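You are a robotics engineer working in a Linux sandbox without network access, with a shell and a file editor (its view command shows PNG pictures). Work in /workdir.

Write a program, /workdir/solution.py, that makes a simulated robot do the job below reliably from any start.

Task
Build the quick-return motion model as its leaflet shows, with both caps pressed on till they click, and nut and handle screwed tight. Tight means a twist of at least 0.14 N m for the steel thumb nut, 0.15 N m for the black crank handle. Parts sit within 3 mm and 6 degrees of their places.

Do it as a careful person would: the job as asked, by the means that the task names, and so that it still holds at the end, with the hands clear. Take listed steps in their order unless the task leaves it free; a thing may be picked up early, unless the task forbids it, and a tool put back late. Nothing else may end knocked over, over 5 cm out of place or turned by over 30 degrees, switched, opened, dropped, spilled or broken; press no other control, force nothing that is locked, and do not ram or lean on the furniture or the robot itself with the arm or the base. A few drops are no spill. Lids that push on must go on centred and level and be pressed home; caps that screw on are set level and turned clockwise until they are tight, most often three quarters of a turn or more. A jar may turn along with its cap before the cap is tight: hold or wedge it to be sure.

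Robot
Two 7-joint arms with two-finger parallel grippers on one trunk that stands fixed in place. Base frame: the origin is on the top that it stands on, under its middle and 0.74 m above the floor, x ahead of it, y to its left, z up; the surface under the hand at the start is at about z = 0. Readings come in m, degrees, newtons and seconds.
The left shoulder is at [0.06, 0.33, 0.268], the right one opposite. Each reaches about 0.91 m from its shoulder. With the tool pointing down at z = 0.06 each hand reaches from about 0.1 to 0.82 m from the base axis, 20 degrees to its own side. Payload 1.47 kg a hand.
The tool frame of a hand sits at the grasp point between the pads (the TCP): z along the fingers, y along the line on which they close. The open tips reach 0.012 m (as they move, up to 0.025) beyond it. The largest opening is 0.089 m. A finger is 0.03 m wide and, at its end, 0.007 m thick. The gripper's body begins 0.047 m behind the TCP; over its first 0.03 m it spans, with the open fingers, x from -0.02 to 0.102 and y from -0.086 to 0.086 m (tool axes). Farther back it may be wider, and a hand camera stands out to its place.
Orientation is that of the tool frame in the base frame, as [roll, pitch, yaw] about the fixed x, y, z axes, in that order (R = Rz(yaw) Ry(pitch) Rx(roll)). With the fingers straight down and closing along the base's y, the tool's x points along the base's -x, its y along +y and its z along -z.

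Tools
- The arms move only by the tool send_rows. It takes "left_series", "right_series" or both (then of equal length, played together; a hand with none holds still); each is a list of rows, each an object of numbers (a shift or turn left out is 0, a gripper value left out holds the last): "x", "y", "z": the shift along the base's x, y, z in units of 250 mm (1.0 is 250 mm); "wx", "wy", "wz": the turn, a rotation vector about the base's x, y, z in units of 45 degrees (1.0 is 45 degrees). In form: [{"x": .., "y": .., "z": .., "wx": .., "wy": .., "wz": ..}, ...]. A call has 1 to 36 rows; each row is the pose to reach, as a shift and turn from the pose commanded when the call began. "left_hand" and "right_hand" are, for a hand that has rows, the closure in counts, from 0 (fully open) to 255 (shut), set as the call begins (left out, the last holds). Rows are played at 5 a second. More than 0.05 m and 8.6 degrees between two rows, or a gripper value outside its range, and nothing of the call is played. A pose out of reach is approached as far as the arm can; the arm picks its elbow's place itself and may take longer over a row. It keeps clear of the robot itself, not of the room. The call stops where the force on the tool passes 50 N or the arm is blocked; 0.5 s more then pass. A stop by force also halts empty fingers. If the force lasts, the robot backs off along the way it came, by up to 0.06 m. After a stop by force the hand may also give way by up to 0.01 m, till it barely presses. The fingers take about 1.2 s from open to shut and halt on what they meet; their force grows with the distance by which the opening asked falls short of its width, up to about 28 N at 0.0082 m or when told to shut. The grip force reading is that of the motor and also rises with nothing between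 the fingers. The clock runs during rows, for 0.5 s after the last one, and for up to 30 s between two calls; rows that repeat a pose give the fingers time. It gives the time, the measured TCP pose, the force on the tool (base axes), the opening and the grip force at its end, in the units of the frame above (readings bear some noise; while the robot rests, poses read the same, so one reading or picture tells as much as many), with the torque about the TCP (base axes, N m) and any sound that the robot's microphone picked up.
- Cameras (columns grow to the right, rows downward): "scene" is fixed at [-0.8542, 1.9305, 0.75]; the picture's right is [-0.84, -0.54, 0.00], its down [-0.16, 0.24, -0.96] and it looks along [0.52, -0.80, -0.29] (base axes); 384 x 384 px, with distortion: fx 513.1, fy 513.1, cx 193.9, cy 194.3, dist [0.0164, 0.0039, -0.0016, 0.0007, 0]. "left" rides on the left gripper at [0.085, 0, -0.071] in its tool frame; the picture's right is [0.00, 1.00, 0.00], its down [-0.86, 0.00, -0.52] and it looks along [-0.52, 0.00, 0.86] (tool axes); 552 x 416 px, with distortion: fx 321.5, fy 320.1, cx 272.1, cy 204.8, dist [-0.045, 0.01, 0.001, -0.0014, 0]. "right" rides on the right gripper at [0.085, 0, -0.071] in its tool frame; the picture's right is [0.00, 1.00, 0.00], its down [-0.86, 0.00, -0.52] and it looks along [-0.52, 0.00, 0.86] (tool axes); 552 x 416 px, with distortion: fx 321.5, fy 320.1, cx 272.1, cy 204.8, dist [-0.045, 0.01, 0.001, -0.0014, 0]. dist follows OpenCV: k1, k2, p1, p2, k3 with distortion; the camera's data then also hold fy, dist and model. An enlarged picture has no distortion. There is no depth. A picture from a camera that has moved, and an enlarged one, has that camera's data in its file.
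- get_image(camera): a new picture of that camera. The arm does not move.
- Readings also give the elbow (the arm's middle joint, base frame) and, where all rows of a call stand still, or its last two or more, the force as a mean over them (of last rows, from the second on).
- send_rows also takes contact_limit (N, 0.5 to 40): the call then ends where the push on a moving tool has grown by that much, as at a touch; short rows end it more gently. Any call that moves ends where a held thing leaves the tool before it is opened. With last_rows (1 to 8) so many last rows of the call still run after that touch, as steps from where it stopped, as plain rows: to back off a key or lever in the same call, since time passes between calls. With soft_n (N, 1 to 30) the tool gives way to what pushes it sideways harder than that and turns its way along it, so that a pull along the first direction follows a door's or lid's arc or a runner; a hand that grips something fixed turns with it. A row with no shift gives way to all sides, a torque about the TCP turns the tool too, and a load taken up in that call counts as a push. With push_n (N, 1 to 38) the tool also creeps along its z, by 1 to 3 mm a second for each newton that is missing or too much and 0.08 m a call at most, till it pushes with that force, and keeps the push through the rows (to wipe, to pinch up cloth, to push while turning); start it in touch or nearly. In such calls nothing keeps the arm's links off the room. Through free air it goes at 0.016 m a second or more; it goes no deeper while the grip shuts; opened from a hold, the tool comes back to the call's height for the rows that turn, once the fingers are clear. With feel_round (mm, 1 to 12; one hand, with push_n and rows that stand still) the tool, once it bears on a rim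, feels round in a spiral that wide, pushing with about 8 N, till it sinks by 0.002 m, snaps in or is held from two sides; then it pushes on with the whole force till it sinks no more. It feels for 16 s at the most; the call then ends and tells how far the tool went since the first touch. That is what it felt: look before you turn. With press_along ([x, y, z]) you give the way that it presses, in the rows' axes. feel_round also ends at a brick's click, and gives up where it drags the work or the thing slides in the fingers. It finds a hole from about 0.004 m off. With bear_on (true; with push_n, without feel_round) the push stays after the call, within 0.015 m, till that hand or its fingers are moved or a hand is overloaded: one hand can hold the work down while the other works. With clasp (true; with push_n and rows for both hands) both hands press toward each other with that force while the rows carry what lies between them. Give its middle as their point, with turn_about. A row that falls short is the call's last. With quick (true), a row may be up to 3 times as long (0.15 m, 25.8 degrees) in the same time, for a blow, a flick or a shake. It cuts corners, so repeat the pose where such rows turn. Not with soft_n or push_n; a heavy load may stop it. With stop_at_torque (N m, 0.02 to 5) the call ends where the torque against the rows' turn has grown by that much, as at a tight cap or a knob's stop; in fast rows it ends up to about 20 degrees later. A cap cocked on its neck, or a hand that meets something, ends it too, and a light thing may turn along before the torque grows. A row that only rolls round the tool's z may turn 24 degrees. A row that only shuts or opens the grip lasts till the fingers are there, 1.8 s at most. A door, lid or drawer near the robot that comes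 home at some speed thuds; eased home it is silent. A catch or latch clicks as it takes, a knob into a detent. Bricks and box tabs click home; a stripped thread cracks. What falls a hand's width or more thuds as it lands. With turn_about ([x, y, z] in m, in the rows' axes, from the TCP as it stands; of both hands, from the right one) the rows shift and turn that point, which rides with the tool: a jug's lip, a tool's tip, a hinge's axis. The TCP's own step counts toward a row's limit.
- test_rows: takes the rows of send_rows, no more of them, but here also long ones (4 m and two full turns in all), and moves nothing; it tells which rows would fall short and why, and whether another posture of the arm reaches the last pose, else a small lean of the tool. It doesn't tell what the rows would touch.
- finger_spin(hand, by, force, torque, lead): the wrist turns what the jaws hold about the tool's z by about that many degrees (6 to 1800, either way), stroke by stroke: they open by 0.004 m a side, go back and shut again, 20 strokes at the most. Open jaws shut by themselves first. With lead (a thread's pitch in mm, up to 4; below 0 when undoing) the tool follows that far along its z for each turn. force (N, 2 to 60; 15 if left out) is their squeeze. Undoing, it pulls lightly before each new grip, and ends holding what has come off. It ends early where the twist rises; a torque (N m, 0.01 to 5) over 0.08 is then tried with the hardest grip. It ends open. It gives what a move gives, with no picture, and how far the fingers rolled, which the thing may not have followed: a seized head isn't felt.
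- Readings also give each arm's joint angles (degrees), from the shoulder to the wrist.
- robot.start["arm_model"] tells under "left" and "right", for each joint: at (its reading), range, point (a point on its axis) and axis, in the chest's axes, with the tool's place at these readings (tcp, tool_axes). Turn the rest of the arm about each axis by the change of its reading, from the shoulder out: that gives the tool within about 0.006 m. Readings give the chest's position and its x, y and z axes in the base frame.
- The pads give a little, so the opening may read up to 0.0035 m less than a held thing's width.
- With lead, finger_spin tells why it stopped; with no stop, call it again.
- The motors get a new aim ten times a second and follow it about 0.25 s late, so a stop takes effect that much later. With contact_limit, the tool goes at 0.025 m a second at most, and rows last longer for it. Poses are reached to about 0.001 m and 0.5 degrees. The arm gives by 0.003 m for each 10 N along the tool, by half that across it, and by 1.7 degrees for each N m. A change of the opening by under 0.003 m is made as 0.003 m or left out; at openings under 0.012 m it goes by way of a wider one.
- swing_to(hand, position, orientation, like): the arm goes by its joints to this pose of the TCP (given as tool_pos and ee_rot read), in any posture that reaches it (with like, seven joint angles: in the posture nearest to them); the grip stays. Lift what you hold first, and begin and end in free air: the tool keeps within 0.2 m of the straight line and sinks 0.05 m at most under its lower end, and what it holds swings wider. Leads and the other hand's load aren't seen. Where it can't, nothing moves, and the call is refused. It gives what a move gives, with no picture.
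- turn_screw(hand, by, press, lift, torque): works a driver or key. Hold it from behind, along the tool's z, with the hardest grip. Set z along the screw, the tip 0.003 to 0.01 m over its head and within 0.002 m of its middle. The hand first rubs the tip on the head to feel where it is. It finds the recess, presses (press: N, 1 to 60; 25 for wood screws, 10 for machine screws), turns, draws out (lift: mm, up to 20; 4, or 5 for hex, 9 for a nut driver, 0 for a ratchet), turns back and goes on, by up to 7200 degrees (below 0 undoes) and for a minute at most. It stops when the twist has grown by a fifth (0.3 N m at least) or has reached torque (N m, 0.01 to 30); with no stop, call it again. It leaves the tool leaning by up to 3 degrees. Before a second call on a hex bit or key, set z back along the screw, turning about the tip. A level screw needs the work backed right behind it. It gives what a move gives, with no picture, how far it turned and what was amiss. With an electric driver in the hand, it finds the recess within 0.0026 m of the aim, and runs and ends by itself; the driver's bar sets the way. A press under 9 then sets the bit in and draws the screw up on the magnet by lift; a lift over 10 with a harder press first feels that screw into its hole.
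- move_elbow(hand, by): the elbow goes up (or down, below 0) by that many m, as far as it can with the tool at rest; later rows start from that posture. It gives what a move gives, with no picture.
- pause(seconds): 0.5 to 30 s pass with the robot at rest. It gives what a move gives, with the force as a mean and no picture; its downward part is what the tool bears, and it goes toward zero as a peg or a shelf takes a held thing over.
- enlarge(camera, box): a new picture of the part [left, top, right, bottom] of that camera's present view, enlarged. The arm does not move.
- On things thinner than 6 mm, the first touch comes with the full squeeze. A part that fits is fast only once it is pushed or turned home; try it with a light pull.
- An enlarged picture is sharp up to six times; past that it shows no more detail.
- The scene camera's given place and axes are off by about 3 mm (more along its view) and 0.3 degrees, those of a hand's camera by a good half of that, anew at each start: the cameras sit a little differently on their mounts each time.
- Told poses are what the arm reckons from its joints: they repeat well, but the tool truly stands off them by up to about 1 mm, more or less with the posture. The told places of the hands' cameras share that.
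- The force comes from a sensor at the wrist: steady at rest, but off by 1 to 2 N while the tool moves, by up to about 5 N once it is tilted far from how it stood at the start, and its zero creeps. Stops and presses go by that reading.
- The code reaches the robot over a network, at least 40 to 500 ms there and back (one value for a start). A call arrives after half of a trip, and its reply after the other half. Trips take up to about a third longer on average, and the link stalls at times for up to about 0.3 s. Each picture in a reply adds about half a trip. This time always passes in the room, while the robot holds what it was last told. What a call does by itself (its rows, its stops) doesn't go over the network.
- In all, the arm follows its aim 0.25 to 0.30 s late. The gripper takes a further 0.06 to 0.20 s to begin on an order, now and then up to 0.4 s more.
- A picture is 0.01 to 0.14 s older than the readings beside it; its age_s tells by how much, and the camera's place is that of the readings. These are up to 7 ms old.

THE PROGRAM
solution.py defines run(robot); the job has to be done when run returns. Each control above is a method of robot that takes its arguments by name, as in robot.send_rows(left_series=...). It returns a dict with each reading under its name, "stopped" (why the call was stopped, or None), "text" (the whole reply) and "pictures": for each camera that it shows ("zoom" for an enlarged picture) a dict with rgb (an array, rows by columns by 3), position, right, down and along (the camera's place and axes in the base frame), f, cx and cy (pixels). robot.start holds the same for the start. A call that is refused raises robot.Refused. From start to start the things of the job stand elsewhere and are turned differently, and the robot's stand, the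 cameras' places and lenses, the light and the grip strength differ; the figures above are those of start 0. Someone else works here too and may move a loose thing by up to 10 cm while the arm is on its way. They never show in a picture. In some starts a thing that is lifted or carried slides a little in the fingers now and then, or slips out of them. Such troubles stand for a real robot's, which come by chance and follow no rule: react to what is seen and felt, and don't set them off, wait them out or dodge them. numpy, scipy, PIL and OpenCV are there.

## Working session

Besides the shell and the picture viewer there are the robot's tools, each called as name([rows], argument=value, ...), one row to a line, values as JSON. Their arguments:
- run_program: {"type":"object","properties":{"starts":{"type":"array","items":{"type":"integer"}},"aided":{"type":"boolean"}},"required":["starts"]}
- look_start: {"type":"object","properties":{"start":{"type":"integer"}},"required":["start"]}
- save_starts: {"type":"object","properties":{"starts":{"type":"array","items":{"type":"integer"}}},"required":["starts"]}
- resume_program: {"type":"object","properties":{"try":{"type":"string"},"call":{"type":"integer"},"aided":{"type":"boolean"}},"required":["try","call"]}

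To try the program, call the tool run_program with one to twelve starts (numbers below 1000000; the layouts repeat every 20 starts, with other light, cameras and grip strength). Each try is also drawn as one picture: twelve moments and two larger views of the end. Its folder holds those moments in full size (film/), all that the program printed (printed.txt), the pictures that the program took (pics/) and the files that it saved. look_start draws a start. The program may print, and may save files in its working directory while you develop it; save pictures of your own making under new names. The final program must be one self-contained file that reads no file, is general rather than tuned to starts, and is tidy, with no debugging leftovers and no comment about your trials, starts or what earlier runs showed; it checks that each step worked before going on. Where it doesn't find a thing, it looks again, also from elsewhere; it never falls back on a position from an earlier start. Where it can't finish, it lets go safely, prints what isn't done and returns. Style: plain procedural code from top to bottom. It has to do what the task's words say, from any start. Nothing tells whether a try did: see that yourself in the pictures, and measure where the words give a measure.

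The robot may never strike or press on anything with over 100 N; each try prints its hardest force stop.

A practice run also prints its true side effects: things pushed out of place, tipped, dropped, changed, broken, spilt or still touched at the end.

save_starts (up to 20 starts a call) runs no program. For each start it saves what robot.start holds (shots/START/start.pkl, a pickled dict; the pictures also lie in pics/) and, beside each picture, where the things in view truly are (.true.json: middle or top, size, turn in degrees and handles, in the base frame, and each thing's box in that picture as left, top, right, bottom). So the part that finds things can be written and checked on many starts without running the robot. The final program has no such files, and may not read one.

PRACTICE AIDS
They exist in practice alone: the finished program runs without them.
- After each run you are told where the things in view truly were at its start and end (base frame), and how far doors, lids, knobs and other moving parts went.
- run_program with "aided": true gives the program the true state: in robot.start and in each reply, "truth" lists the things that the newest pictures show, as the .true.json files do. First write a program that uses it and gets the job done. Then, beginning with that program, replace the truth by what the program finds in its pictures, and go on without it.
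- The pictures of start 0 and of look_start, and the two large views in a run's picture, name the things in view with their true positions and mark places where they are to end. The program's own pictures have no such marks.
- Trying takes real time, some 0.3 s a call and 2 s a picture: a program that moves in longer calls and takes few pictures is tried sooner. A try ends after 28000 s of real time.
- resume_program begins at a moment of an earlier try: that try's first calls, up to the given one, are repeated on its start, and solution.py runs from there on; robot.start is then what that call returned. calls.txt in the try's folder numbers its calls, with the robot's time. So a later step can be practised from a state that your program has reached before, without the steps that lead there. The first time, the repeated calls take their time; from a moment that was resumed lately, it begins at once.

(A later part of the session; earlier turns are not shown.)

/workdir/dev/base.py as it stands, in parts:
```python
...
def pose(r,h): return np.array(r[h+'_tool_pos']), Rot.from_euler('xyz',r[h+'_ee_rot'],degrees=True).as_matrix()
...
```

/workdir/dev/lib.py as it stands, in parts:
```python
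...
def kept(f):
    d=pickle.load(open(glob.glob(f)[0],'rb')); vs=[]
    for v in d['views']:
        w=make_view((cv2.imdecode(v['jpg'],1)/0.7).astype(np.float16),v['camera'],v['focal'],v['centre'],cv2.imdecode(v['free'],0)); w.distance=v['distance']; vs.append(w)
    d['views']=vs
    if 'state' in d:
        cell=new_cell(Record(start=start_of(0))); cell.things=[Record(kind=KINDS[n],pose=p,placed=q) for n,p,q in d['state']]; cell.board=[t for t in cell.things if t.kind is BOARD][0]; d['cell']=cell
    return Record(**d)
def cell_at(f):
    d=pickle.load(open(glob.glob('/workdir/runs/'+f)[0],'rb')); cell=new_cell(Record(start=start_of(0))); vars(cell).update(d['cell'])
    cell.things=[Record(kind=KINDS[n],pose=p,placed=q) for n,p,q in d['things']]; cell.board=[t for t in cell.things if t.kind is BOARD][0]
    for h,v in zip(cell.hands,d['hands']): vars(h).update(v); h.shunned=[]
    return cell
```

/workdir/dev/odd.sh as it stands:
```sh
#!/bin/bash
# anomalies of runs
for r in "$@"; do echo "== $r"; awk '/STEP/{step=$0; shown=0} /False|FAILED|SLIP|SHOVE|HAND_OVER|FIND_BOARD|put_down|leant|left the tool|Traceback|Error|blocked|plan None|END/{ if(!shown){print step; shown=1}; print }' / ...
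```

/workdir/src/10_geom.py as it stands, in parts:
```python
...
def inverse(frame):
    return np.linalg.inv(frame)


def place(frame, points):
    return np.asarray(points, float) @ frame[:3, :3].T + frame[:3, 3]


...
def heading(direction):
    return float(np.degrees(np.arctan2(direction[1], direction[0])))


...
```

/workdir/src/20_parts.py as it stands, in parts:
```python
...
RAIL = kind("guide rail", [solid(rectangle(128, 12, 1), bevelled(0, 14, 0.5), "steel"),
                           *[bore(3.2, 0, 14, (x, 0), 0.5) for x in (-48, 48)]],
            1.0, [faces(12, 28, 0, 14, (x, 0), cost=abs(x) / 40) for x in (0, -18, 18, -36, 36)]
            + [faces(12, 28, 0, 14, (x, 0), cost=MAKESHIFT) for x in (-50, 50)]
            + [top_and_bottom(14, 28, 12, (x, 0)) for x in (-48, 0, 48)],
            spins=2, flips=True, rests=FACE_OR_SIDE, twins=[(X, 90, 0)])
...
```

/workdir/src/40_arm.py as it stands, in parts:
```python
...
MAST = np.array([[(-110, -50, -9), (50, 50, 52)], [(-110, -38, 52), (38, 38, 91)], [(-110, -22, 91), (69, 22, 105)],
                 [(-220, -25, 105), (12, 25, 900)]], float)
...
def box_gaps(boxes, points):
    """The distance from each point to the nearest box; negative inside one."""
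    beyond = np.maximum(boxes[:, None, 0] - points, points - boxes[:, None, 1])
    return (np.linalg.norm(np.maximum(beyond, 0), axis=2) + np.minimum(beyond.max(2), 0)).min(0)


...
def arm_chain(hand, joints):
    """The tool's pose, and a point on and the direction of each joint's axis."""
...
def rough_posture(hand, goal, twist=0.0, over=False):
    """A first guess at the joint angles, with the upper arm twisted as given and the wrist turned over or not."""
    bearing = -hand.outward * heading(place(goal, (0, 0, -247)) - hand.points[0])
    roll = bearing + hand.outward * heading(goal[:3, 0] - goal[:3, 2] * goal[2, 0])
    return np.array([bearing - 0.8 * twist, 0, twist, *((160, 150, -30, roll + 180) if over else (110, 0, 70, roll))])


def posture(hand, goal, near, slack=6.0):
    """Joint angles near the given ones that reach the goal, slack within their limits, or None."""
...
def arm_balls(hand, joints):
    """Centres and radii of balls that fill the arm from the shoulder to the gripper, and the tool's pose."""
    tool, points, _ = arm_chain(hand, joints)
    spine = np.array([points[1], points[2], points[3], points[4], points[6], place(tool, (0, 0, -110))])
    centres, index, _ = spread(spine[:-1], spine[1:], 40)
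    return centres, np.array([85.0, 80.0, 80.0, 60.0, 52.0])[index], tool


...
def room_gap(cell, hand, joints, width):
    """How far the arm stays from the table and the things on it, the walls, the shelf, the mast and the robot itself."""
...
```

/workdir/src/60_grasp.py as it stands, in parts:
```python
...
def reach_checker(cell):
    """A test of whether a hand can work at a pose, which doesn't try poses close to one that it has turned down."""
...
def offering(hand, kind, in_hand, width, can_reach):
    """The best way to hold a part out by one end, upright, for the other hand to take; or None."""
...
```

run_program(starts=[135,136,137,138,139,140,141,142], aided=true)

```text
start 135: the program ran to its end; ended at 1083 s after 593 calls; force stops 0; side effects: none; picture: runs/055_start135/film.png
truly, at the start (base frame, m): motion board middle [0.279, -0.1, 0.028], turned -90.0 degrees; blue crank wheel middle [0.247, 0.252, 0.027], turned 112.0 degrees; orange timing pin middle [0.489, 0.318, 0.026], turned -77.0 degrees; yellow slotted arm middle [0.4, 0.393, 0.02], turned -3.0 degrees; brass slide block middle [0.461, 0.248, 0.013], turned -139.0 degrees; guide rail middle [0.239, -0.396, 0.015], turned 79.0 degrees; guide rail middle [0.396, -0.364, 0.015], turned 4.0 degrees; green ram middle [0.342, -0.36, 0.03], turned 82.0 degrees; black link middle [0.265, -0.486, 0.021], turned 1.0 degrees; curved red arrow middle [0.355, -0.544, 0.012], turned -160.0 degrees; double red arrow middle [0.477, -0.437, 0.014], turned 62.0 degrees; white push cap middle [0.459, 0.173, 0.015], turned -93.0 degrees; white push cap middle [0.336, 0.338, 0.015], turned -116.0 degrees; steel thumb nut middle [0.337, 0.274, 0.015], turned -15.0 degrees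; black crank handle middle [0.405, 0.176, 0.019], turned 168.0 degrees; parts board middle [0.349, 0.273, 0.014], turned -93.0 degrees
truly, at the end (base frame, m): motion board middle [0.278, -0.1, 0.028], turned -90.0 degrees; blue crank wheel middle [0.311, -0.07, 0.038], turned -92.0 degrees; orange timing pin middle [0.278, -0.069, 0.026], turned -104.0 degrees; yellow slotted arm middle [0.333, -0.07, 0.048], turned -78.0 degrees; brass slide block middle [0.333, -0.071, 0.042], turned -168.0 degrees; guide rail middle [0.242, -0.203, 0.023], turned 90.0 degrees; guide rail middle [0.242, -0.164, 0.023], turned 90.0 degrees; green ram middle [0.282, -0.184, 0.038], turned 90.0 degrees; black link middle [0.318, -0.177, 0.048], turned 11.0 degrees; curved red arrow middle [0.254, -0.067, 0.022], turned -90.0 degrees; double red arrow middle [0.242, -0.235, 0.022], turned 90.0 degrees; white push cap middle [0.282, -0.184, 0.058], turned -138.0 degrees; white push cap middle [0.355, -0.17, 0.058], turned 153.0 degrees; steel thumb nut middle [0.311, 0.03, 0.051], turned -53.0 degrees; black crank handle middle [0.333, -0.071, 0.058], turned 126.0 degrees; parts board middle [0.349, 0.273, 0.014], turned -93.0 degrees
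The model is built: both caps clicked, and the nut and the handle are tight.

start 136: the program ran to its end; ended at 1167 s after 601 calls; force stops 0; side effects: none; picture: runs/055_start136/film.png
truly, at the start (base frame, m): motion board middle [0.285, -0.088, 0.028], turned -85.0 degrees; blue crank wheel middle [0.264, 0.163, 0.027], turned -90.0 degrees; orange timing pin middle [0.189, 0.112, 0.018], turned 175.0 degrees; yellow slotted arm middle [0.434, 0.255, 0.02], turned 27.0 degrees; brass slide block middle [0.499, 0.165, 0.013], turned -62.0 degrees; guide rail middle [0.284, -0.305, 0.015], turned -90.0 degrees; guide rail middle [0.504, -0.461, 0.015], turned -51.0 degrees; green ram middle [0.368, -0.422, 0.03], turned 141.0 degrees; black link middle [0.271, -0.483, 0.021], turned 0.0 degrees; curved red arrow middle [0.507, -0.366, 0.014], turned 29.0 degrees; double red arrow middle [0.355, -0.541, 0.013], turned 177.0 degrees; white push cap middle [0.479, 0.112, 0.015], turned -47.0 degrees; white push cap middle [0.404, 0.197, 0.015], turned 94.0 degrees; steel thumb nut middle [0.245, 0.259, 0.015], turned 36.0 degrees; black crank handle middle [0.441, 0.366, 0.015], turned 137.0 degrees; parts board middle [0.356, -0.405, 0.009], turned -90.0 degrees
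truly, at the end (base frame, m): motion board middle [0.285, -0.089, 0.028], turned -85.0 degrees; blue crank wheel middle [0.314, -0.056, 0.038], turned -85.0 degrees; orange timing pin middle [0.281, -0.059, 0.026], turned 138.0 degrees; yellow slotted arm middle [0.336, -0.054, 0.049], turned -73.0 degrees; brass slide block middle [0.336, -0.054, 0.042], turned -73.0 degrees; guide rail middle [0.255, -0.156, 0.023], turned -85.0 degrees; guide rail middle [0.258, -0.195, 0.023], turned -85.0 degrees; green ram middle [0.295, -0.173, 0.038], turned 95.0 degrees; black link middle [0.33, -0.162, 0.048], turned 16.0 degrees; curved red arrow middle [0.258, -0.058, 0.022], turned -85.0 degrees; double red arrow middle [0.261, -0.227, 0.022], turned -85.0 degrees; white push cap middle [0.366, -0.152, 0.058], turned -58.0 degrees; white push cap middle [0.295, -0.173, 0.058], turned 41.0 degrees; steel thumb nut middle [0.306, 0.044, 0.051], turned -1.0 degrees; black crank handle middle [0.336, -0.054, 0.058], turned -20.0 degrees; parts board middle [0.356, -0.405, 0.009], turned -90.0 degrees
The model is built: both caps clicked, and the nut and the handle are tight.

start 137: the program ran to its end; ended at 1430 s after 696 calls; force stops 0; side effects: none; picture: runs/055_start137/film.png
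truly, at the start (base frame, m): motion board middle [0.293, -0.136, 0.028], turned -91.0 degrees; blue crank wheel middle [0.188, 0.158, 0.027], turned -98.0 degrees; orange timing pin middle [0.378, 0.043, 0.018], turned -12.0 degrees; yellow slotted arm middle [0.307, 0.348, 0.02], turned -14.0 degrees; brass slide block middle [0.247, 0.262, 0.013], turned 48.0 degrees; guide rail middle [0.213, -0.402, 0.015], turned -61.0 degrees; guide rail middle [0.331, -0.474, 0.015], turned 126.0 degrees; green ram middle [0.377, -0.372, 0.03], turned 139.0 degrees; black link middle [0.229, -0.549, 0.021], turned -8.0 degrees; curved red arrow middle [0.462, -0.444, 0.014], turned -4.0 degrees; double red arrow middle [0.411, -0.589, 0.014], turned -6.0 degrees; white push cap middle [0.284, 0.097, 0.015], turned 119.0 degrees; white push cap middle [0.479, 0.275, 0.015], turned 19.0 degrees; steel thumb nut middle [0.428, 0.075, 0.015], turned 4.0 degrees; black crank handle middle [0.277, 0.138, 0.019], turned -170.0 degrees; parts board middle [0.323, -0.483, 0.009], turned -98.0 degrees
truly, at the end (base frame, m): motion board middle [0.292, -0.135, 0.028], turned -91.0 degrees; blue crank wheel middle [0.325, -0.106, 0.038], turned -92.0 degrees; orange timing pin middle [0.292, -0.105, 0.026], turned -102.0 degrees; yellow slotted arm middle [0.346, -0.106, 0.048], turned -79.0 degrees; brass slide block middle [0.347, -0.106, 0.042], turned 11.0 degrees; guide rail middle [0.255, -0.2, 0.023], turned -91.0 degrees; guide rail middle [0.255, -0.238, 0.023], turned 89.0 degrees; green ram middle [0.293, -0.22, 0.038], turned 89.0 degrees; black link middle [0.329, -0.214, 0.048], turned 10.0 degrees; curved red arrow middle [0.268, -0.103, 0.022], turned -91.0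 degrees; double red arrow middle [0.255, -0.271, 0.022], turned 89.0 degrees; white push cap middle [0.293, -0.22, 0.058], turned 72.0 degrees; white push cap middle [0.366, -0.207, 0.058], turned -34.0 degrees; steel thumb nut middle [0.326, -0.006, 0.051], turned -20.0 degrees; black crank handle middle [0.347, -0.106, 0.058], turned 168.0 degrees; parts board middle [0.312, -0.429, 0.009], turned -89.0 degrees
The model is built: both caps clicked, and the nut and the handle are tight.

start 138: the program ran to its end; ended at 1325 s after 632 calls; force stops 0; side effects: none; picture: runs/055_start138/film.png
truly, at the start (base frame, m): motion board middle [0.325, -0.067, 0.028], turned 3.0 degrees; blue crank wheel middle [0.187, 0.235, 0.027], turned -95.0 degrees; orange timing pin middle [0.29, 0.148, 0.026], turned 163.0 degrees; yellow slotted arm middle [0.252, 0.342, 0.025], turned 174.0 degrees; brass slide block middle [0.363, 0.22, 0.013], turned 31.0 degrees; guide rail middle [0.239, -0.281, 0.015], turned -80.0 degrees; guide rail middle [0.525, -0.406, 0.007], turned -3.0 degrees; green ram middle [0.435, -0.442, 0.03], turned 6.0 degrees; black link middle [0.258, -0.459, 0.021], turned 10.0 degrees; curved red arrow middle [0.369, -0.245, 0.014], turned 144.0 degrees; double red arrow middle [0.356, -0.412, 0.014], turned -172.0 degrees; white push cap middle [0.256, 0.114, 0.007], turned 19.0 degrees; white push cap middle [0.289, 0.227, 0.015], turned 35.0 degrees; steel thumb nut middle [0.513, 0.241, 0.007], turned -113.0 degrees; black crank handle middle [0.432, 0.353, 0.019], turned 81.0 degrees; motion model leaflet middle [0.626, -0.032, 0.133], turned -90.0 degrees
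truly, at the end (base frame, m): motion board middle [0.325, -0.067, 0.028], turned 3.0 degrees; blue crank wheel middle [0.293, -0.037, 0.038], turned 3.0 degrees; orange timing pin middle [0.295, -0.07, 0.026], turned 126.0 degrees; yellow slotted arm middle [0.292, -0.015, 0.049], turned 15.0 degrees; brass slide block middle [0.292, -0.015, 0.042], turned 15.0 degrees; guide rail middle [0.391, -0.099, 0.023], turned -177.0 degrees; guide rail middle [0.43, -0.097, 0.023], turned -177.0 degrees; green ram middle [0.409, -0.061, 0.038], turned 3.0 degrees; black link middle [0.4, -0.025, 0.048], turned 104.0 degrees; curved red arrow middle [0.294, -0.093, 0.022], turned 3.0 degrees; double red arrow middle [0.462, -0.095, 0.022], turned 3.0 degrees; white push cap middle [0.409, -0.061, 0.058], turned 17.0 degrees; white push cap middle [0.391, 0.012, 0.058], turned 23.0 degrees; steel thumb nut middle [0.193, -0.042, 0.051], turned 180.0 degrees; black crank handle middle [0.292, -0.015, 0.058], turned 14.0 degrees; parts board middle [0.328, -0.367, 0.009], turned -80.0 degrees
The model is built: both caps clicked, and the nut and the handle are tight.

start 139: the program ran to its end; ended at 1202 s after 616 calls; force stops 0; side effects: none; picture: runs/055_start139/film.png
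truly, at the start (base frame, m): motion board middle [0.287, -0.146, 0.028], turned -92.0 degrees; blue crank wheel middle [0.193, 0.136, 0.027], turned 46.0 degrees; orange timing pin middle [0.363, 0.063, 0.026], turned 147.0 degrees; yellow slotted arm middle [0.321, 0.322, 0.02], turned 108.0 degrees; brass slide block middle [0.352, 0.119, 0.013], turned 1.0 degrees; guide rail middle [0.487, -0.555, 0.015], turned 177.0 degrees; guide rail middle [0.312, -0.381, 0.015], turned 90.0 degrees; green ram middle [0.297, -0.425, 0.03], turned -109.0 degrees; black link middle [0.271, -0.533, 0.021], turned 0.0 degrees; curved red arrow middle [0.473, -0.43, 0.014], turned 43.0 degrees; double red arrow middle [0.194, -0.444, 0.014], turned 159.0 degrees; white push cap middle [0.409, 0.15, 0.015], turned 109.0 degrees; steel thumb nut middle [0.456, 0.118, 0.015], turned 107.0 degrees; black crank handle middle [0.436, 0.251, 0.019], turned -61.0 degrees; motion model leaflet middle [0.626, -0.14, 0.133], turned -90.0 degrees; parts board middle [0.356, -0.455, 0.009], turned -90.0 degrees
truly, at the end (base frame, m): motion board middle [0.287, -0.146, 0.028], turned -92.0 degrees; blue crank wheel middle [0.319, -0.117, 0.038], turned -93.0 degrees; orange timing pin middle [0.286, -0.116, 0.026], turned 98.0 degrees; yellow slotted arm middle [0.341, -0.117, 0.048], turned -79.0 degrees; brass slide block middle [0.341, -0.118, 0.042], turned -80.0 degrees; guide rail middle [0.248, -0.249, 0.023], turned -92.0 degrees; guide rail middle [0.249, -0.209, 0.023], turned 88.0 degrees; green ram middle [0.287, -0.23, 0.038], turned -92.0 degrees; black link middle [0.324, -0.224, 0.048], turned 10.0 degrees; curved red arrow middle [0.263, -0.112, 0.022], turned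 -91.0 degrees; double red arrow middle [0.247, -0.281, 0.022], turned -91.0 degrees; white push cap middle [0.36, -0.218, 0.058], turned 63.0 degrees; white push cap middle [0.287, -0.23, 0.058], turned 61.0 degrees; steel thumb nut middle [0.322, -0.017, 0.051], turned 67.0 degrees; black crank handle middle [0.341, -0.118, 0.058], turned -116.0 degrees; parts board middle [0.356, -0.455, 0.009], turned -90.0 degrees
The model is built: both caps clicked, and the nut and the handle are tight.

start 140: the program ran to its end; ended at 1359 s after 696 calls; force stops 0; side effects: none; picture: runs/055_start140/film.png
truly, at the start (base frame, m): motion board middle [0.297, 0.051, 0.028], turned -91.0 degrees; blue crank wheel middle [0.306, 0.329, 0.027], turned -13.0 degrees; orange timing pin middle [0.239, 0.41, 0.026], turned 116.0 degrees; yellow slotted arm middle [0.41, 0.437, 0.025], turned 11.0 degrees; brass slide block middle [0.298, 0.51, 0.01], turned 171.0 degrees; guide rail middle [0.331, -0.186, 0.015], turned -112.0 degrees; guide rail middle [0.459, -0.255, 0.015], turned 125.0 degrees; green ram middle [0.216, -0.174, 0.03], turned -95.0 degrees; black link middle [0.227, -0.348, 0.021], turned -7.0 degrees; curved red arrow middle [0.428, -0.394, 0.014], turned 91.0 degrees; double red arrow middle [0.334, -0.339, 0.014], turned -43.0 degrees; white push cap middle [0.422, 0.231, 0.008], turned -5.0 degrees; white push cap middle [0.319, 0.57, 0.007], turned -173.0 degrees; steel thumb nut middle [0.454, 0.275, 0.015], turned 52.0 degrees; black crank handle middle [0.434, 0.33, 0.019], turned -109.0 degrees; motion model leaflet middle [0.63, 0.027, 0.133], turned -91.0 degrees
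truly, at the end (base frame, m): motion board middle [0.296, 0.051, 0.028], turned -90.0 degrees; blue crank wheel middle [0.329, 0.08, 0.038], turned -91.0 degrees; orange timing pin middle [0.296, 0.081, 0.026], turned 76.0 degrees; yellow slotted arm middle [0.351, 0.081, 0.048], turned -78.0 degrees; brass slide block middle [0.351, 0.08, 0.042], turned 13.0 degrees; guide rail middle [0.259, -0.052, 0.023], turned -90.0 degrees; guide rail middle [0.26, -0.013, 0.023], turned 90.0 degrees; green ram middle [0.299, -0.034, 0.038], turned -91.0 degrees; black link middle [0.335, -0.027, 0.048], turned 11.0 degrees; curved red arrow middle [0.272, 0.084, 0.022], turned -90.0 degrees; double red arrow middle [0.259, -0.084, 0.022], turned -90.0 degrees; white push cap middle [0.299, -0.034, 0.058], turned 140.0 degrees; white push cap middle [0.372, -0.02, 0.058], turned 107.0 degrees; steel thumb nut middle [0.329, 0.181, 0.051], turned 35.0 degrees; black crank handle middle [0.351, 0.08, 0.058], turned -167.0 degrees; parts board middle [0.34, 0.373, 0.014], turned -91.0 degrees
The model is built: both caps clicked, and the nut and the handle are tight.

start 141: the program ran to its end; ended at 1686 s after 681 calls; force stops 0; side effects: none; picture: runs/055_start141/film.png
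truly, at the start (base frame, m): motion board middle [0.281, 0.054, 0.028], turned -87.0 degrees; blue crank wheel middle [0.206, 0.369, 0.027], turned -8.0 degrees; orange timing pin middle [0.359, 0.287, 0.026], turned -138.0 degrees; yellow slotted arm middle [0.457, 0.438, 0.02], turned -28.0 degrees; brass slide block middle [0.29, 0.29, 0.013], turned -7.0 degrees; guide rail middle [0.343, -0.209, 0.015], turned 11.0 degrees; guide rail middle [0.487, -0.374, 0.006], turned -93.0 degrees; green ram middle [0.474, -0.254, 0.03], turned -89.0 degrees; black link middle [0.225, -0.346, 0.021], turned -4.0 degrees; curved red arrow middle [0.257, -0.189, 0.014], turned -135.0 degrees; double red arrow middle [0.345, -0.362, 0.014], turned -173.0 degrees; white push cap middle [0.226, 0.234, 0.007], turned -50.0 degrees; white push cap middle [0.478, 0.394, 0.015], turned 178.0 degrees; steel thumb nut middle [0.428, 0.36, 0.015], turned 112.0 degrees; black crank handle middle [0.333, 0.384, 0.019], turned 106.0 degrees; parts board middle [0.323, 0.41, 0.014], turned -81.0 degrees
truly, at the end (base frame, m): motion board middle [0.281, 0.054, 0.028], turned -87.0 degrees; blue crank wheel middle [0.312, 0.085, 0.038], turned -88.0 degrees; orange timing pin middle [0.279, 0.084, 0.026], turned -121.0 degrees; yellow slotted arm middle [0.334, 0.087, 0.049], turned -74.0 degrees; brass slide block middle [0.334, 0.086, 0.042], turned -73.0 degrees; guide rail middle [0.249, -0.012, 0.023], turned -87.0 degrees; guide rail middle [0.251, -0.052, 0.023], turned -87.0 degrees; green ram middle [0.29, -0.031, 0.038], turned -87.0 degrees; black link middle [0.326, -0.022, 0.048], turned 15.0 degrees; curved red arrow middle [0.255, 0.085, 0.022], turned -87.0 degrees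; double red arrow middle [0.252, -0.084, 0.022], turned -87.0 degrees; white push cap middle [0.362, -0.012, 0.058], turned 159.0 degrees; white push cap middle [0.29, -0.031, 0.058], turned 107.0 degrees; steel thumb nut middle [0.306, 0.185, 0.051], turned 72.0 degrees; black crank handle middle [0.334, 0.086, 0.058], turned 40.0 degrees; parts board middle [0.315, -0.274, 0.009], turned -94.0 degrees
The model is built: both caps clicked, and the nut and the handle are tight.

start 142: the program ran to its end; ended at 1379 s after 663 calls; force stops 0; side effects: none; picture: runs/055_start142/film.png
truly, at the start (base frame, m): motion board middle [0.263, -0.013, 0.028], turned -178.0 degrees; blue crank wheel middle [0.264, 0.263, 0.027], turned -90.0 degrees; orange timing pin middle [0.296, 0.418, 0.026], turned 128.0 degrees; yellow slotted arm middle [0.363, 0.408, 0.02], turned 86.0 degrees; brass slide block middle [0.273, 0.182, 0.005], turned -178.0 degrees; guide rail middle [0.256, -0.27, 0.015], turned -97.0 degrees; guide rail middle [0.397, -0.187, 0.015], turned 61.0 degrees; green ram middle [0.373, -0.398, 0.03], turned 44.0 degrees; black link middle [0.256, -0.382, 0.021], turned 5.0 degrees; curved red arrow middle [0.417, -0.279, 0.014], turned 33.0 degrees; double red arrow middle [0.475, -0.396, 0.014], turned -150.0 degrees; white push cap middle [0.332, 0.47, 0.008], turned 2.0 degrees; white push cap middle [0.478, 0.198, 0.015], turned -150.0 degrees; steel thumb nut middle [0.226, 0.356, 0.015], turned -150.0 degrees; black crank handle middle [0.476, 0.406, 0.019], turned -73.0 degrees; parts board middle [0.356, 0.325, 0.014], turned -90.0 degrees
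truly, at the end (base frame, m): motion board middle [0.263, -0.014, 0.028], turned -178.0 degrees; blue crank wheel middle [0.294, -0.044, 0.038], turned -178.0 degrees; orange timing pin middle [0.293, -0.011, 0.026], turned 35.0 degrees; yellow slotted arm middle [0.295, -0.066, 0.049], turned -165.0 degrees; brass slide block middle [0.295, -0.066, 0.042], turned -165.0 degrees; guide rail middle [0.197, 0.02, 0.023], turned -178.0 degrees; guide rail middle [0.158, 0.019, 0.023], turned -178.0 degrees; green ram middle [0.18, -0.019, 0.038], turned -178.0 degrees; black link middle [0.188, -0.056, 0.048], turned 103.0 degrees; curved red arrow middle [0.294, 0.012, 0.022], turned -178.0 degrees; double red arrow middle [0.126, 0.017, 0.022], turned 3.0 degrees; white push cap middle [0.18, -0.019, 0.058], turned -19.0 degrees; white push cap middle [0.196, -0.092, 0.058], turned -136.0 degrees; steel thumb nut middle [0.394, -0.04, 0.051], turned 92.0 degrees; black crank handle middle [0.295, -0.066, 0.058], turned -156.0 degrees; parts board middle [0.356, 0.325, 0.014], turned -90.0 degrees
The model is built: both caps clicked, and the nut and the handle are tight.
```

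```bash
cd /workdir; N=14 W=120 dev/odd.sh 055_start13{5,6,7,8,9} 055_start14{0,1,2} | grep -v "STEP curved\|put_down True"; grep -h "hardest press\|leant" runs/055_*/log.txt | cut -c1-200 | head
```

```text
== 055_start135
 587 1083 END real 2102 cpu 191 rss 465
== 055_start136
 597 1166 END real 2268 cpu 179 rss 478
== 055_start137
 96 142 STEP timing pin 0
 406 690 STEP push cap 0
 578 1251 STEP double arrow 0
 647 1363 inspect curved arrow False [ 461.9 -443.6 13.5] s0.01 err [ -3.1 -61.6 -0.5] tilt 0/0
 688 1429 END real 2375 cpu 205 rss 479
== 055_start138
 417 693 STEP push cap 1
 455 792 TRAVEL FAILED left [366.7 201.9 137.5] -> [358.6 194.3 77.8] lean 65 yaw 38
 629 1324 END real 2419 cpu 231 rss 481
== 055_start139
 486 834 STEP thumb nut 0
 500 860 grip False w 88.7/21.4
 504 863 inspect thumb nut False [456.2 118.4 14.5] s0.02 err [ 41.2 -87.6 -0.5] tilt 0/0
 610 1201 END real 2366 cpu 225 rss 494
== 055_start140
 0 0 TRAVEL FAILED right [ 446.3 -122.7 261.9] -> [ 343.5 -330. 315.8] lean 31 yaw 0
 237 376 STEP guide rail 1
 238 379 TRAVEL FAILED right [233.8 -83.6 123.4] -> [ 283.4 -184.2 127.2] lean 21 yaw -2
 276 429 STEP ram 0
 281 440 TRAVEL FAILED right [ 235.1 -179.3 215.5] -> [ 216.6 -174.1 91.7] lean 0 yaw -5
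 281 440 grip False w 88.4/26.0
 311 488 STEP link 0
 361 571 SET_IN False
 361 571 slide_on False short 0 height 13.4 goal z 65.6 err [ 2.3 0.4 -13.4] tilt 0/4
 399 627 STEP push cap 0
 472 765 STEP push cap 1
 562 1012 STEP thumb nut 0
== 055_start141
 208 387 STEP guide rail 0
 209 392 TRAVEL FAILED right [ 347.5 -279.9 184.3] -> [ 296.4 -204.4 126.9] lean 21 yaw -7
 249 464 STEP guide rail 1
 276 557 . send_rows {} | row 1 (right hand): the arm was blocked (forearm on something outside) {'the right forearm lea
 277 559 . send_rows {'right_hand': 0} | {'the right forearm leant on something, up to 14 N': ''} at [328.9 -4.5 206.3] 
 280 564 HAND_OVER True
 281 567 TRAVEL FAILED left [427.3 -17.3 308.5] -> [302.2 -94.2 78.9] lean 31 yaw 3
   (x8)
 283 599 TRAVEL FAILED left [327.1 -92.9 104.8] -> [271.6 19.4 78.9] lean 31 yaw 3
   (x28)
 392 844 STEP push cap 0
== 055_start142
 424 707 STEP push cap 1
 440 737 TRAVEL FAILED left [332. 477.6 136.7] -> [ 356.4 -223.9 77.7] lean 65 yaw -1
 538 999 STEP thumb nut 0
 660 1379 END real 2469 cpu 239 rss 485
 276  557    . send_rows {} | row 1 (right hand): the arm was blocked (forearm on something outside) {'the right forearm leant on something, up to 90 N': '', 'hardest press of base, trunk or arm so fa
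 277  559    . send_rows {'right_hand': 0} |  {'the right forearm leant on something, up to 14 N': ''} at [328.9  -4.5 206.3] F [0.3, 3.7, -1.6] M [0.3, 0.04, -0.04] w 88.7 rot [90.2, 0.7, 160.0] [101
 281  567    . swing_to {'hand': 'right'} |  {'hardest press of base, trunk or arm so far': '59 N', 'stops so far': '1'} at [249.4  75.5 206.3] F [0.8, 3.3, -0.8] M [0.22, 0.07, 0.05] w 88.7 rot [90.0
 284  632    . swing_to {'hand': 'left'} |  {'hardest press of base, trunk or arm so far': '59 N', 'stops so far': '1'} at [373.  -21.4 103.8] F [-0.2, 0.9, -0.3] M [-0.09, -0.06, 0.07] w 11.9 rot [-1
 286  639    . swing_to {'hand': 'right'} |  {'hardest press of base, trunk or arm so far': '59 N', 'stops so far': '1'} at [ 370.6 -150.4  260.5] F [0.0, 0.4, -0.3] M [-0.03, 0.0, 0.0] w 88.7 rot [-1
 291  649    . swing_to {'hand': 'left'} |  {'hardest press of base, trunk or arm so far': '59 N', 'stops so far': '1'} at [300.4 -48.8  63.7] F [-0.1, 0.9, -0.2] M [-0.09, -0.07, 0.05] w 11.9 rot [-1
 299  667    . swing_to {'hand': 'left'} |  {'hardest press of base, trunk or arm so far': '59 N', 'stops so far': '1'} at [349.5 -71.2 128.6] F [-0.2, 1.0, 0.4] M [-0.11, -0.05, 0.07] w 88.7 rot [179
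 303  677    . swing_to {'hand': 'right'} |  {'hardest press of base, trunk or arm so far': '59 N', 'stops so far': '1'} at [ 427.1 -262.4  143.1] F [0.3, 0.9, -0.5] M [-0.1, 0.02, -0.02] w 88.7 rot [
 305  680    . swing_to {'hand': 'right'} |  {'hardest press of base, trunk or arm so far': '59 N', 'stops so far': '1'} at [ 494.2 -250.3  150.4] F [0.0, 0.2, 0.1] M [-0.01, -0.01, -0.01] w 88.7 rot 
 307  684    . swing_to {'hand': 'right'} |  {'hardest press of base, trunk or arm so far': '59 N', 'stops so far': '1'} at [ 474.5 -254.5   91.5] F [0.4, 0.3, -0.2] M [-0.03, 0.06, 0.0] w 88.7 rot [1
```

View /workdir/runs/055_start141/film.png

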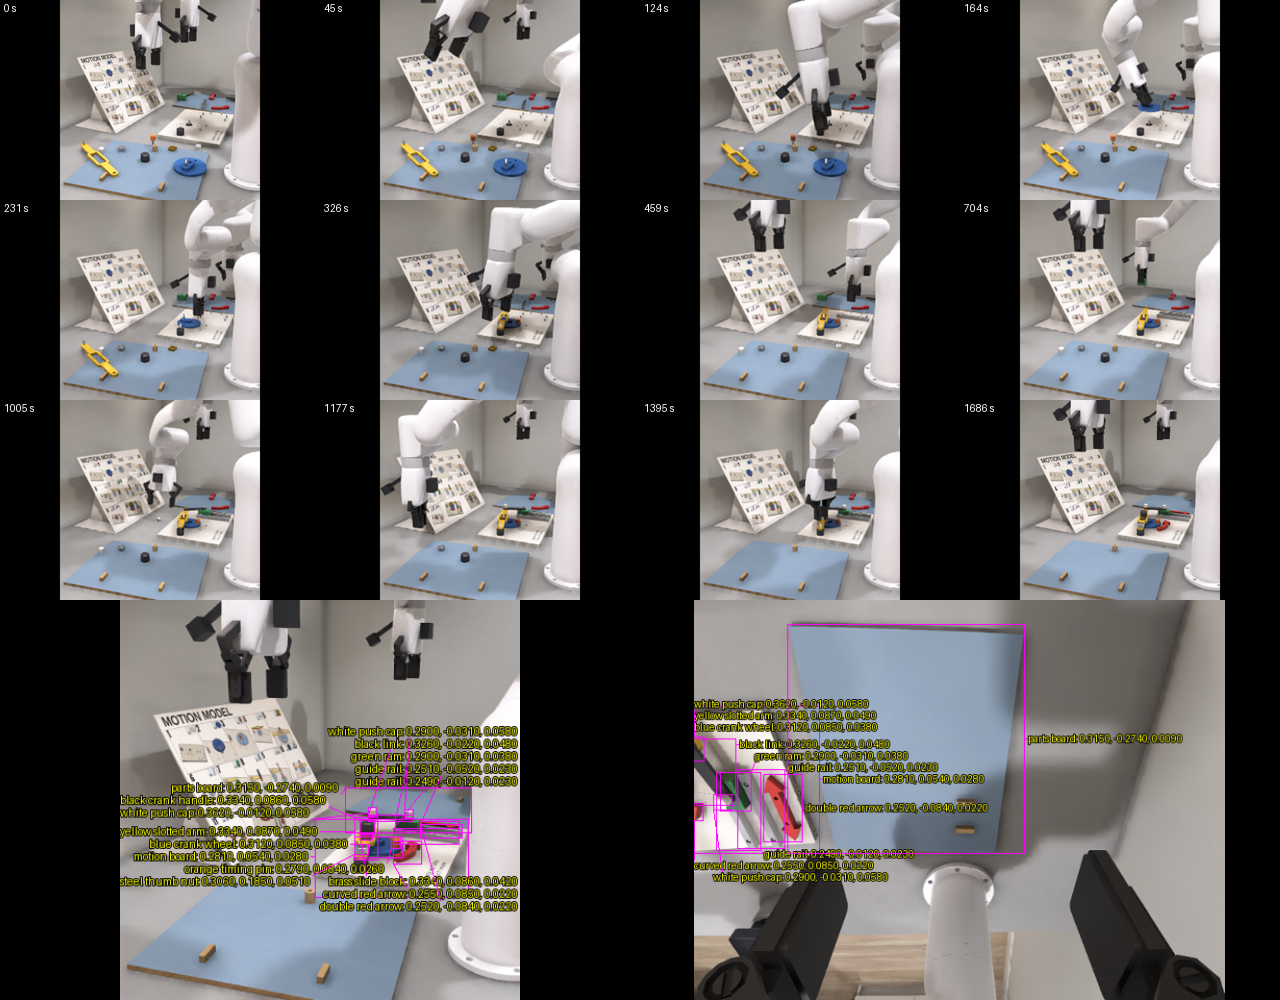

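```bash
cd /workdir; awk '$1>=249 && $1<=284' runs/055_start141/log.txt | grep -v "adjust True\|TRAVEL FAILED left" | cut -c1-520; sed -n 268,290p runs/055_start141/calls.txt | cut -c1-260; grep -l "leant" runs/*/log.txt
```

```text
 249  464   true_pose e0.43 d [ 1.  -0.2  1.6] [-0.6 -0.7 -0.2] err [-0.3  0.2  1.5] tilt 1/0 arm [0]
 249  464  seated True e0.37 d [ 0.5  0.  -0. ] truth vs seat err [-1.2  0.4 -0.1] tilt 0/0
 249  464 STEP guide rail 1
 255  472  inspect guide rail True [ 486.6 -374.4    5.6] s0.59 err [-0.4 -0.4 -0.4] tilt 90/90 cpu 3.9
 255  472  plan right cost 2.61 open +7 pitch 90 lean 0 yaw 81 at [48.  -3.5  7. ] cpu 1.0
 261  491   advance left 0.1 F [ 0.   0.4 -0.3] off [-0.04, -0.02]
 262  492  grip True w 13.9/14.0
 265  497   load e0.52 d [-0.01, -0.09, -0.54] [-0.1 -0.1  0.1] err [ 0.1 -0.2  0.3] tilt 90/90 cpu 0.3
 266  506  plan left cost 5.61 open +18 pitch 30 lean 30 yaw -20 at [-36.5   0.    7.9] cpu 60.9
 273  551   advance left 0.5 F [-0.3  0.3  0.5] off [0.13, 0.75]
 274  553  grip True w 11.9/12.0
 276  557    . send_rows {} | row 1 (right hand): the arm was blocked (forearm on something outside) {'the right forearm leant on something, up to 90 N': '', 'hardest press of base, trunk or arm so far': '59 N', 'stops so far': '1'} at [328.4  -3.6 206.6] F [0.2, 3.5, -1.6] M [0.3, 0.04, -0.03] w 43.5 rot [90.1, 0.8, 160.1] [101.8, -37.5, -77.4, 165.1, 132.8, 47.8, 80.0]
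 277  559    . send_rows {'right_hand': 0} |  {'the right forearm leant on something, up to 14 N': ''} at [328.9  -4.5 206.3] F [0.3, 3.7, -1.6] M [0.3, 0.04, -0.04] w 88.7 rot [90.2, 0.7, 160.0] [101.7, -37.4, -77.4, 165.1, 132.8, 47.9, 80.1]
 280  564   load e0.69 d [-0.36, 0.01, 1.46] [-0.1  0.6 -0. ] err [-0.8  1.4 -0.8] tilt 0/0 cpu 0.2
 280  564  HAND_OVER True
 281  567    . swing_to {'hand': 'right'} |  {'hardest press of base, trunk or arm so far': '59 N', 'stops so far': '1'} at [249.4  75.5 206.3] F [0.8, 3.3, -0.8] M [0.22, 0.07, 0.05] w 88.7 rot [90.0, 0.5, 160.0] 
 284  632    . swing_to {'hand': 'left'} |  {'hardest press of base, trunk or arm so far': '59 N', 'stops so far': '1'} at [373.  -21.4 103.8] F [-0.2, 0.9, -0.3] M [-0.09, -0.06, 0.07] w 11.9 rot [-179.7, 30.8, 2.9] 
268 541.5 s swing_to
269 541.9 s enlarge
270 544.2 s send_rows
271 545.7 s swing_to
272 548.7 s send_rows
273 550.9 s send_rows
274 552.7 s send_rows
275 554.6 s send_rows
276 557.2 s send_rows
277 559.0 s send_rows
278 561.8 s send_rows
279 563.8 s send_rows
280 564.3 s enlarge
281 566.8 s swing_to
282 599.4 s swing_to
283 599.9 s enlarge
284 632.3 s swing_to
285 632.8 s enlarge
286 638.6 s swing_to
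287 641.2 s swing_to
288 643.6 s swing_to
289 646.8 s swing_to
290 647.3 s enlarge
runs/028_start5/log.txt
runs/055_start141/log.txt
```

```bash
cd /workdir; cat > dev/q46.py <<'E'
exec(open('/workdir/dev/lib.py').read())
cell=cell_at('055_start141/c0249.pkl'); h=cell.hands[1]; cell.cramped=False
print('wall',cell.wall,'mast',heading(cell.mast[:3,0]),'leaflet',cell.leaflet[:3,3])
j=np.array([101.8,-37.5,-77.4,165.1,132.8,47.8,80.0])
tool,pts,_=arm_chain(h,j); print(pts, tool[:3,3]); print('gap',room_gap(cell,h,j,44))
c,r,_=arm_balls(h,j); print(np.c_[c,r,box_gaps(MAST,place(inverse(cell.mast),c))-r])
d=kept('/workdir/runs/055_start141/k0265_load*')
thing=[t for t in cell.things if t.kind is RAIL and not t.placed][0]; h.load=thing; h.in_hand=d.pose; h.width=14; thing.pose=None
way=offering(h,RAIL,h.in_hand,14,reach_checker(cell)); print(way.tool[:3,3],way.tool[:3,2])
for tw in (0,35,-35,70,-70):
    q=posture(h,way.tool,rough_posture(h,way.tool,tw))
    if q is not None:
        b=posture(h,way.tool@pose((0,0,-80)),q); print(tw,q,round(room_gap(cell,h,q,14)),arm_chain(h,q)[1][3],'back',b,None if b is None else round(room_gap(cell,h,b,44)))
E
python3 dev/q46.py; grep -n "wall" src/*.py | cut -c1-170; grep "leant" runs/028_start5/log.txt | cut -c1-400 | head -3
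```

```text
wall -577.0065244411944 mast 0.0 leaflet [530.11  40.47   0.  ]
[[  59.9  -330.1   268.  ]
 [  59.9  -330.1   268.  ]
 [  96.36 -504.77  500.5 ]
 [ 144.64 -485.4   507.41]
 [ 255.86 -239.89  282.28]
 [ 255.86 -239.89  282.28]
 [ 277.32 -144.68  207.07]] [328.2   -3.79 206.78]
gap -0.2825059086216015
[[  62.5  -342.58  284.61   85.    236.57]
 [  67.71 -367.53  317.82   85.    262.03]
 [  72.92 -392.48  351.03   85.    287.5 ]
 [  78.13 -417.43  384.25   85.    312.97]
 [  83.34 -442.38  417.46   85.    338.44]
 [  88.55 -467.34  450.68   85.    363.91]
 [  93.75 -492.29  483.89   85.    389.39]
 [ 120.5  -495.08  503.95   80.    402.44]
 [ 150.81 -471.76  494.9    80.    387.83]
 [ 163.17 -444.48  469.89   80.    365.89]
 [ 175.53 -417.2   444.88   80.    344.93]
 [ 187.89 -389.92  419.86   80.    325.1 ]
 [ 200.25 -362.64  394.85   80.    306.57]
 [ 212.6  -335.36  369.83   80.    289.55]
 [ 224.96 -308.09  344.82   80.    274.25]
 [ 237.32 -280.81  319.81   80.    260.89]
 [ 249.68 -253.53  294.79   80.    249.72]
 [ 259.43 -224.02  269.75   60.    257.54]
 [ 266.59 -192.29  244.68   60.    235.89]
 [ 273.74 -160.55  219.61   60.    212.49]
 [ 284.09 -125.97  207.03   52.    207.77]]
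[327.55  -3.89 207.06] [ 0.34  0.94 -0.  ]
0 [ 31.44 -12.51   0.   169.37 138.97  72.04 104.86] 48 [  49.44 -336.51  565.43] back None None
35 [ -1.34 -15.49  35.   170.26 141.99  77.3  110.64] 45 [  23.78 -299.15  561.86] back None None
-35 [ 64.6  -14.63 -35.   168.5  136.68  66.78  99.48] 52 [  73.17 -372.35  562.37] back None None
70 [-29.53 -32.    70.   172.19 151.87  88.12 125.23] 37 [ -37.64 -218.16  526.02] back None None
src/40_arm.py:141:    """How far the arm stays from the table and the things on it, the walls, the shelf, the mast and the robot itself."""
src/40_arm.py:145:    walls = np.array([[(735, -2e3, -9), (2e3, 2e3, 2e3)], [(-2e3, -2e3, -9), (2e3, cell.wall, 2e3)],
src/40_arm.py:148:    gaps = np.min([box_gaps(walls, points), box_gaps(MAST, place(inverse(cell.mast), points)),
src/55_stock.py:10:    cell = Record(robot=robot, hands=[new_hand(name, robot.start) for name in ("left", "right")], wall=-450.0,
src/55_stock.py:19:    cell.wall = min(cell.wall, (centres[:, 1] - radii).min() - 12)
src/55_stock.py:62:    """Which points lie where a loose part can be: not under the leaflet, the walls or the robot's feet."""
src/55_stock.py:66:            & (points[:, 0] < 725) & (points[:, 1] > cell.wall) & (points[:, 1] < cell.middle + 750))
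src/55_stock.py:94:    cell.wall = cell.middle - 630
 609 1177    . send_rows {'contact_limit': 4} |  {'the left forearm leant on something, up to 22 N': ''} z 37.6 F [-0.1, 1.0, -0.7] M [-0.18, -0.08, -0.01] w 16.1 yaw -75.2
 610 1180    . send_rows {'contact_limit': 4} | row 9 (left hand): the arm was blocked (forearm on something outside) {'the left forearm leant on something, up to 59 N': '', 'hardest press of base, trunk or arm so far': '58 N', 'stops so far': '1'} z 38.4 F [-0.2, 1.1, -0.5] M [-0.14, -0.08, 0.01] w 16.1 yaw -77.2
```

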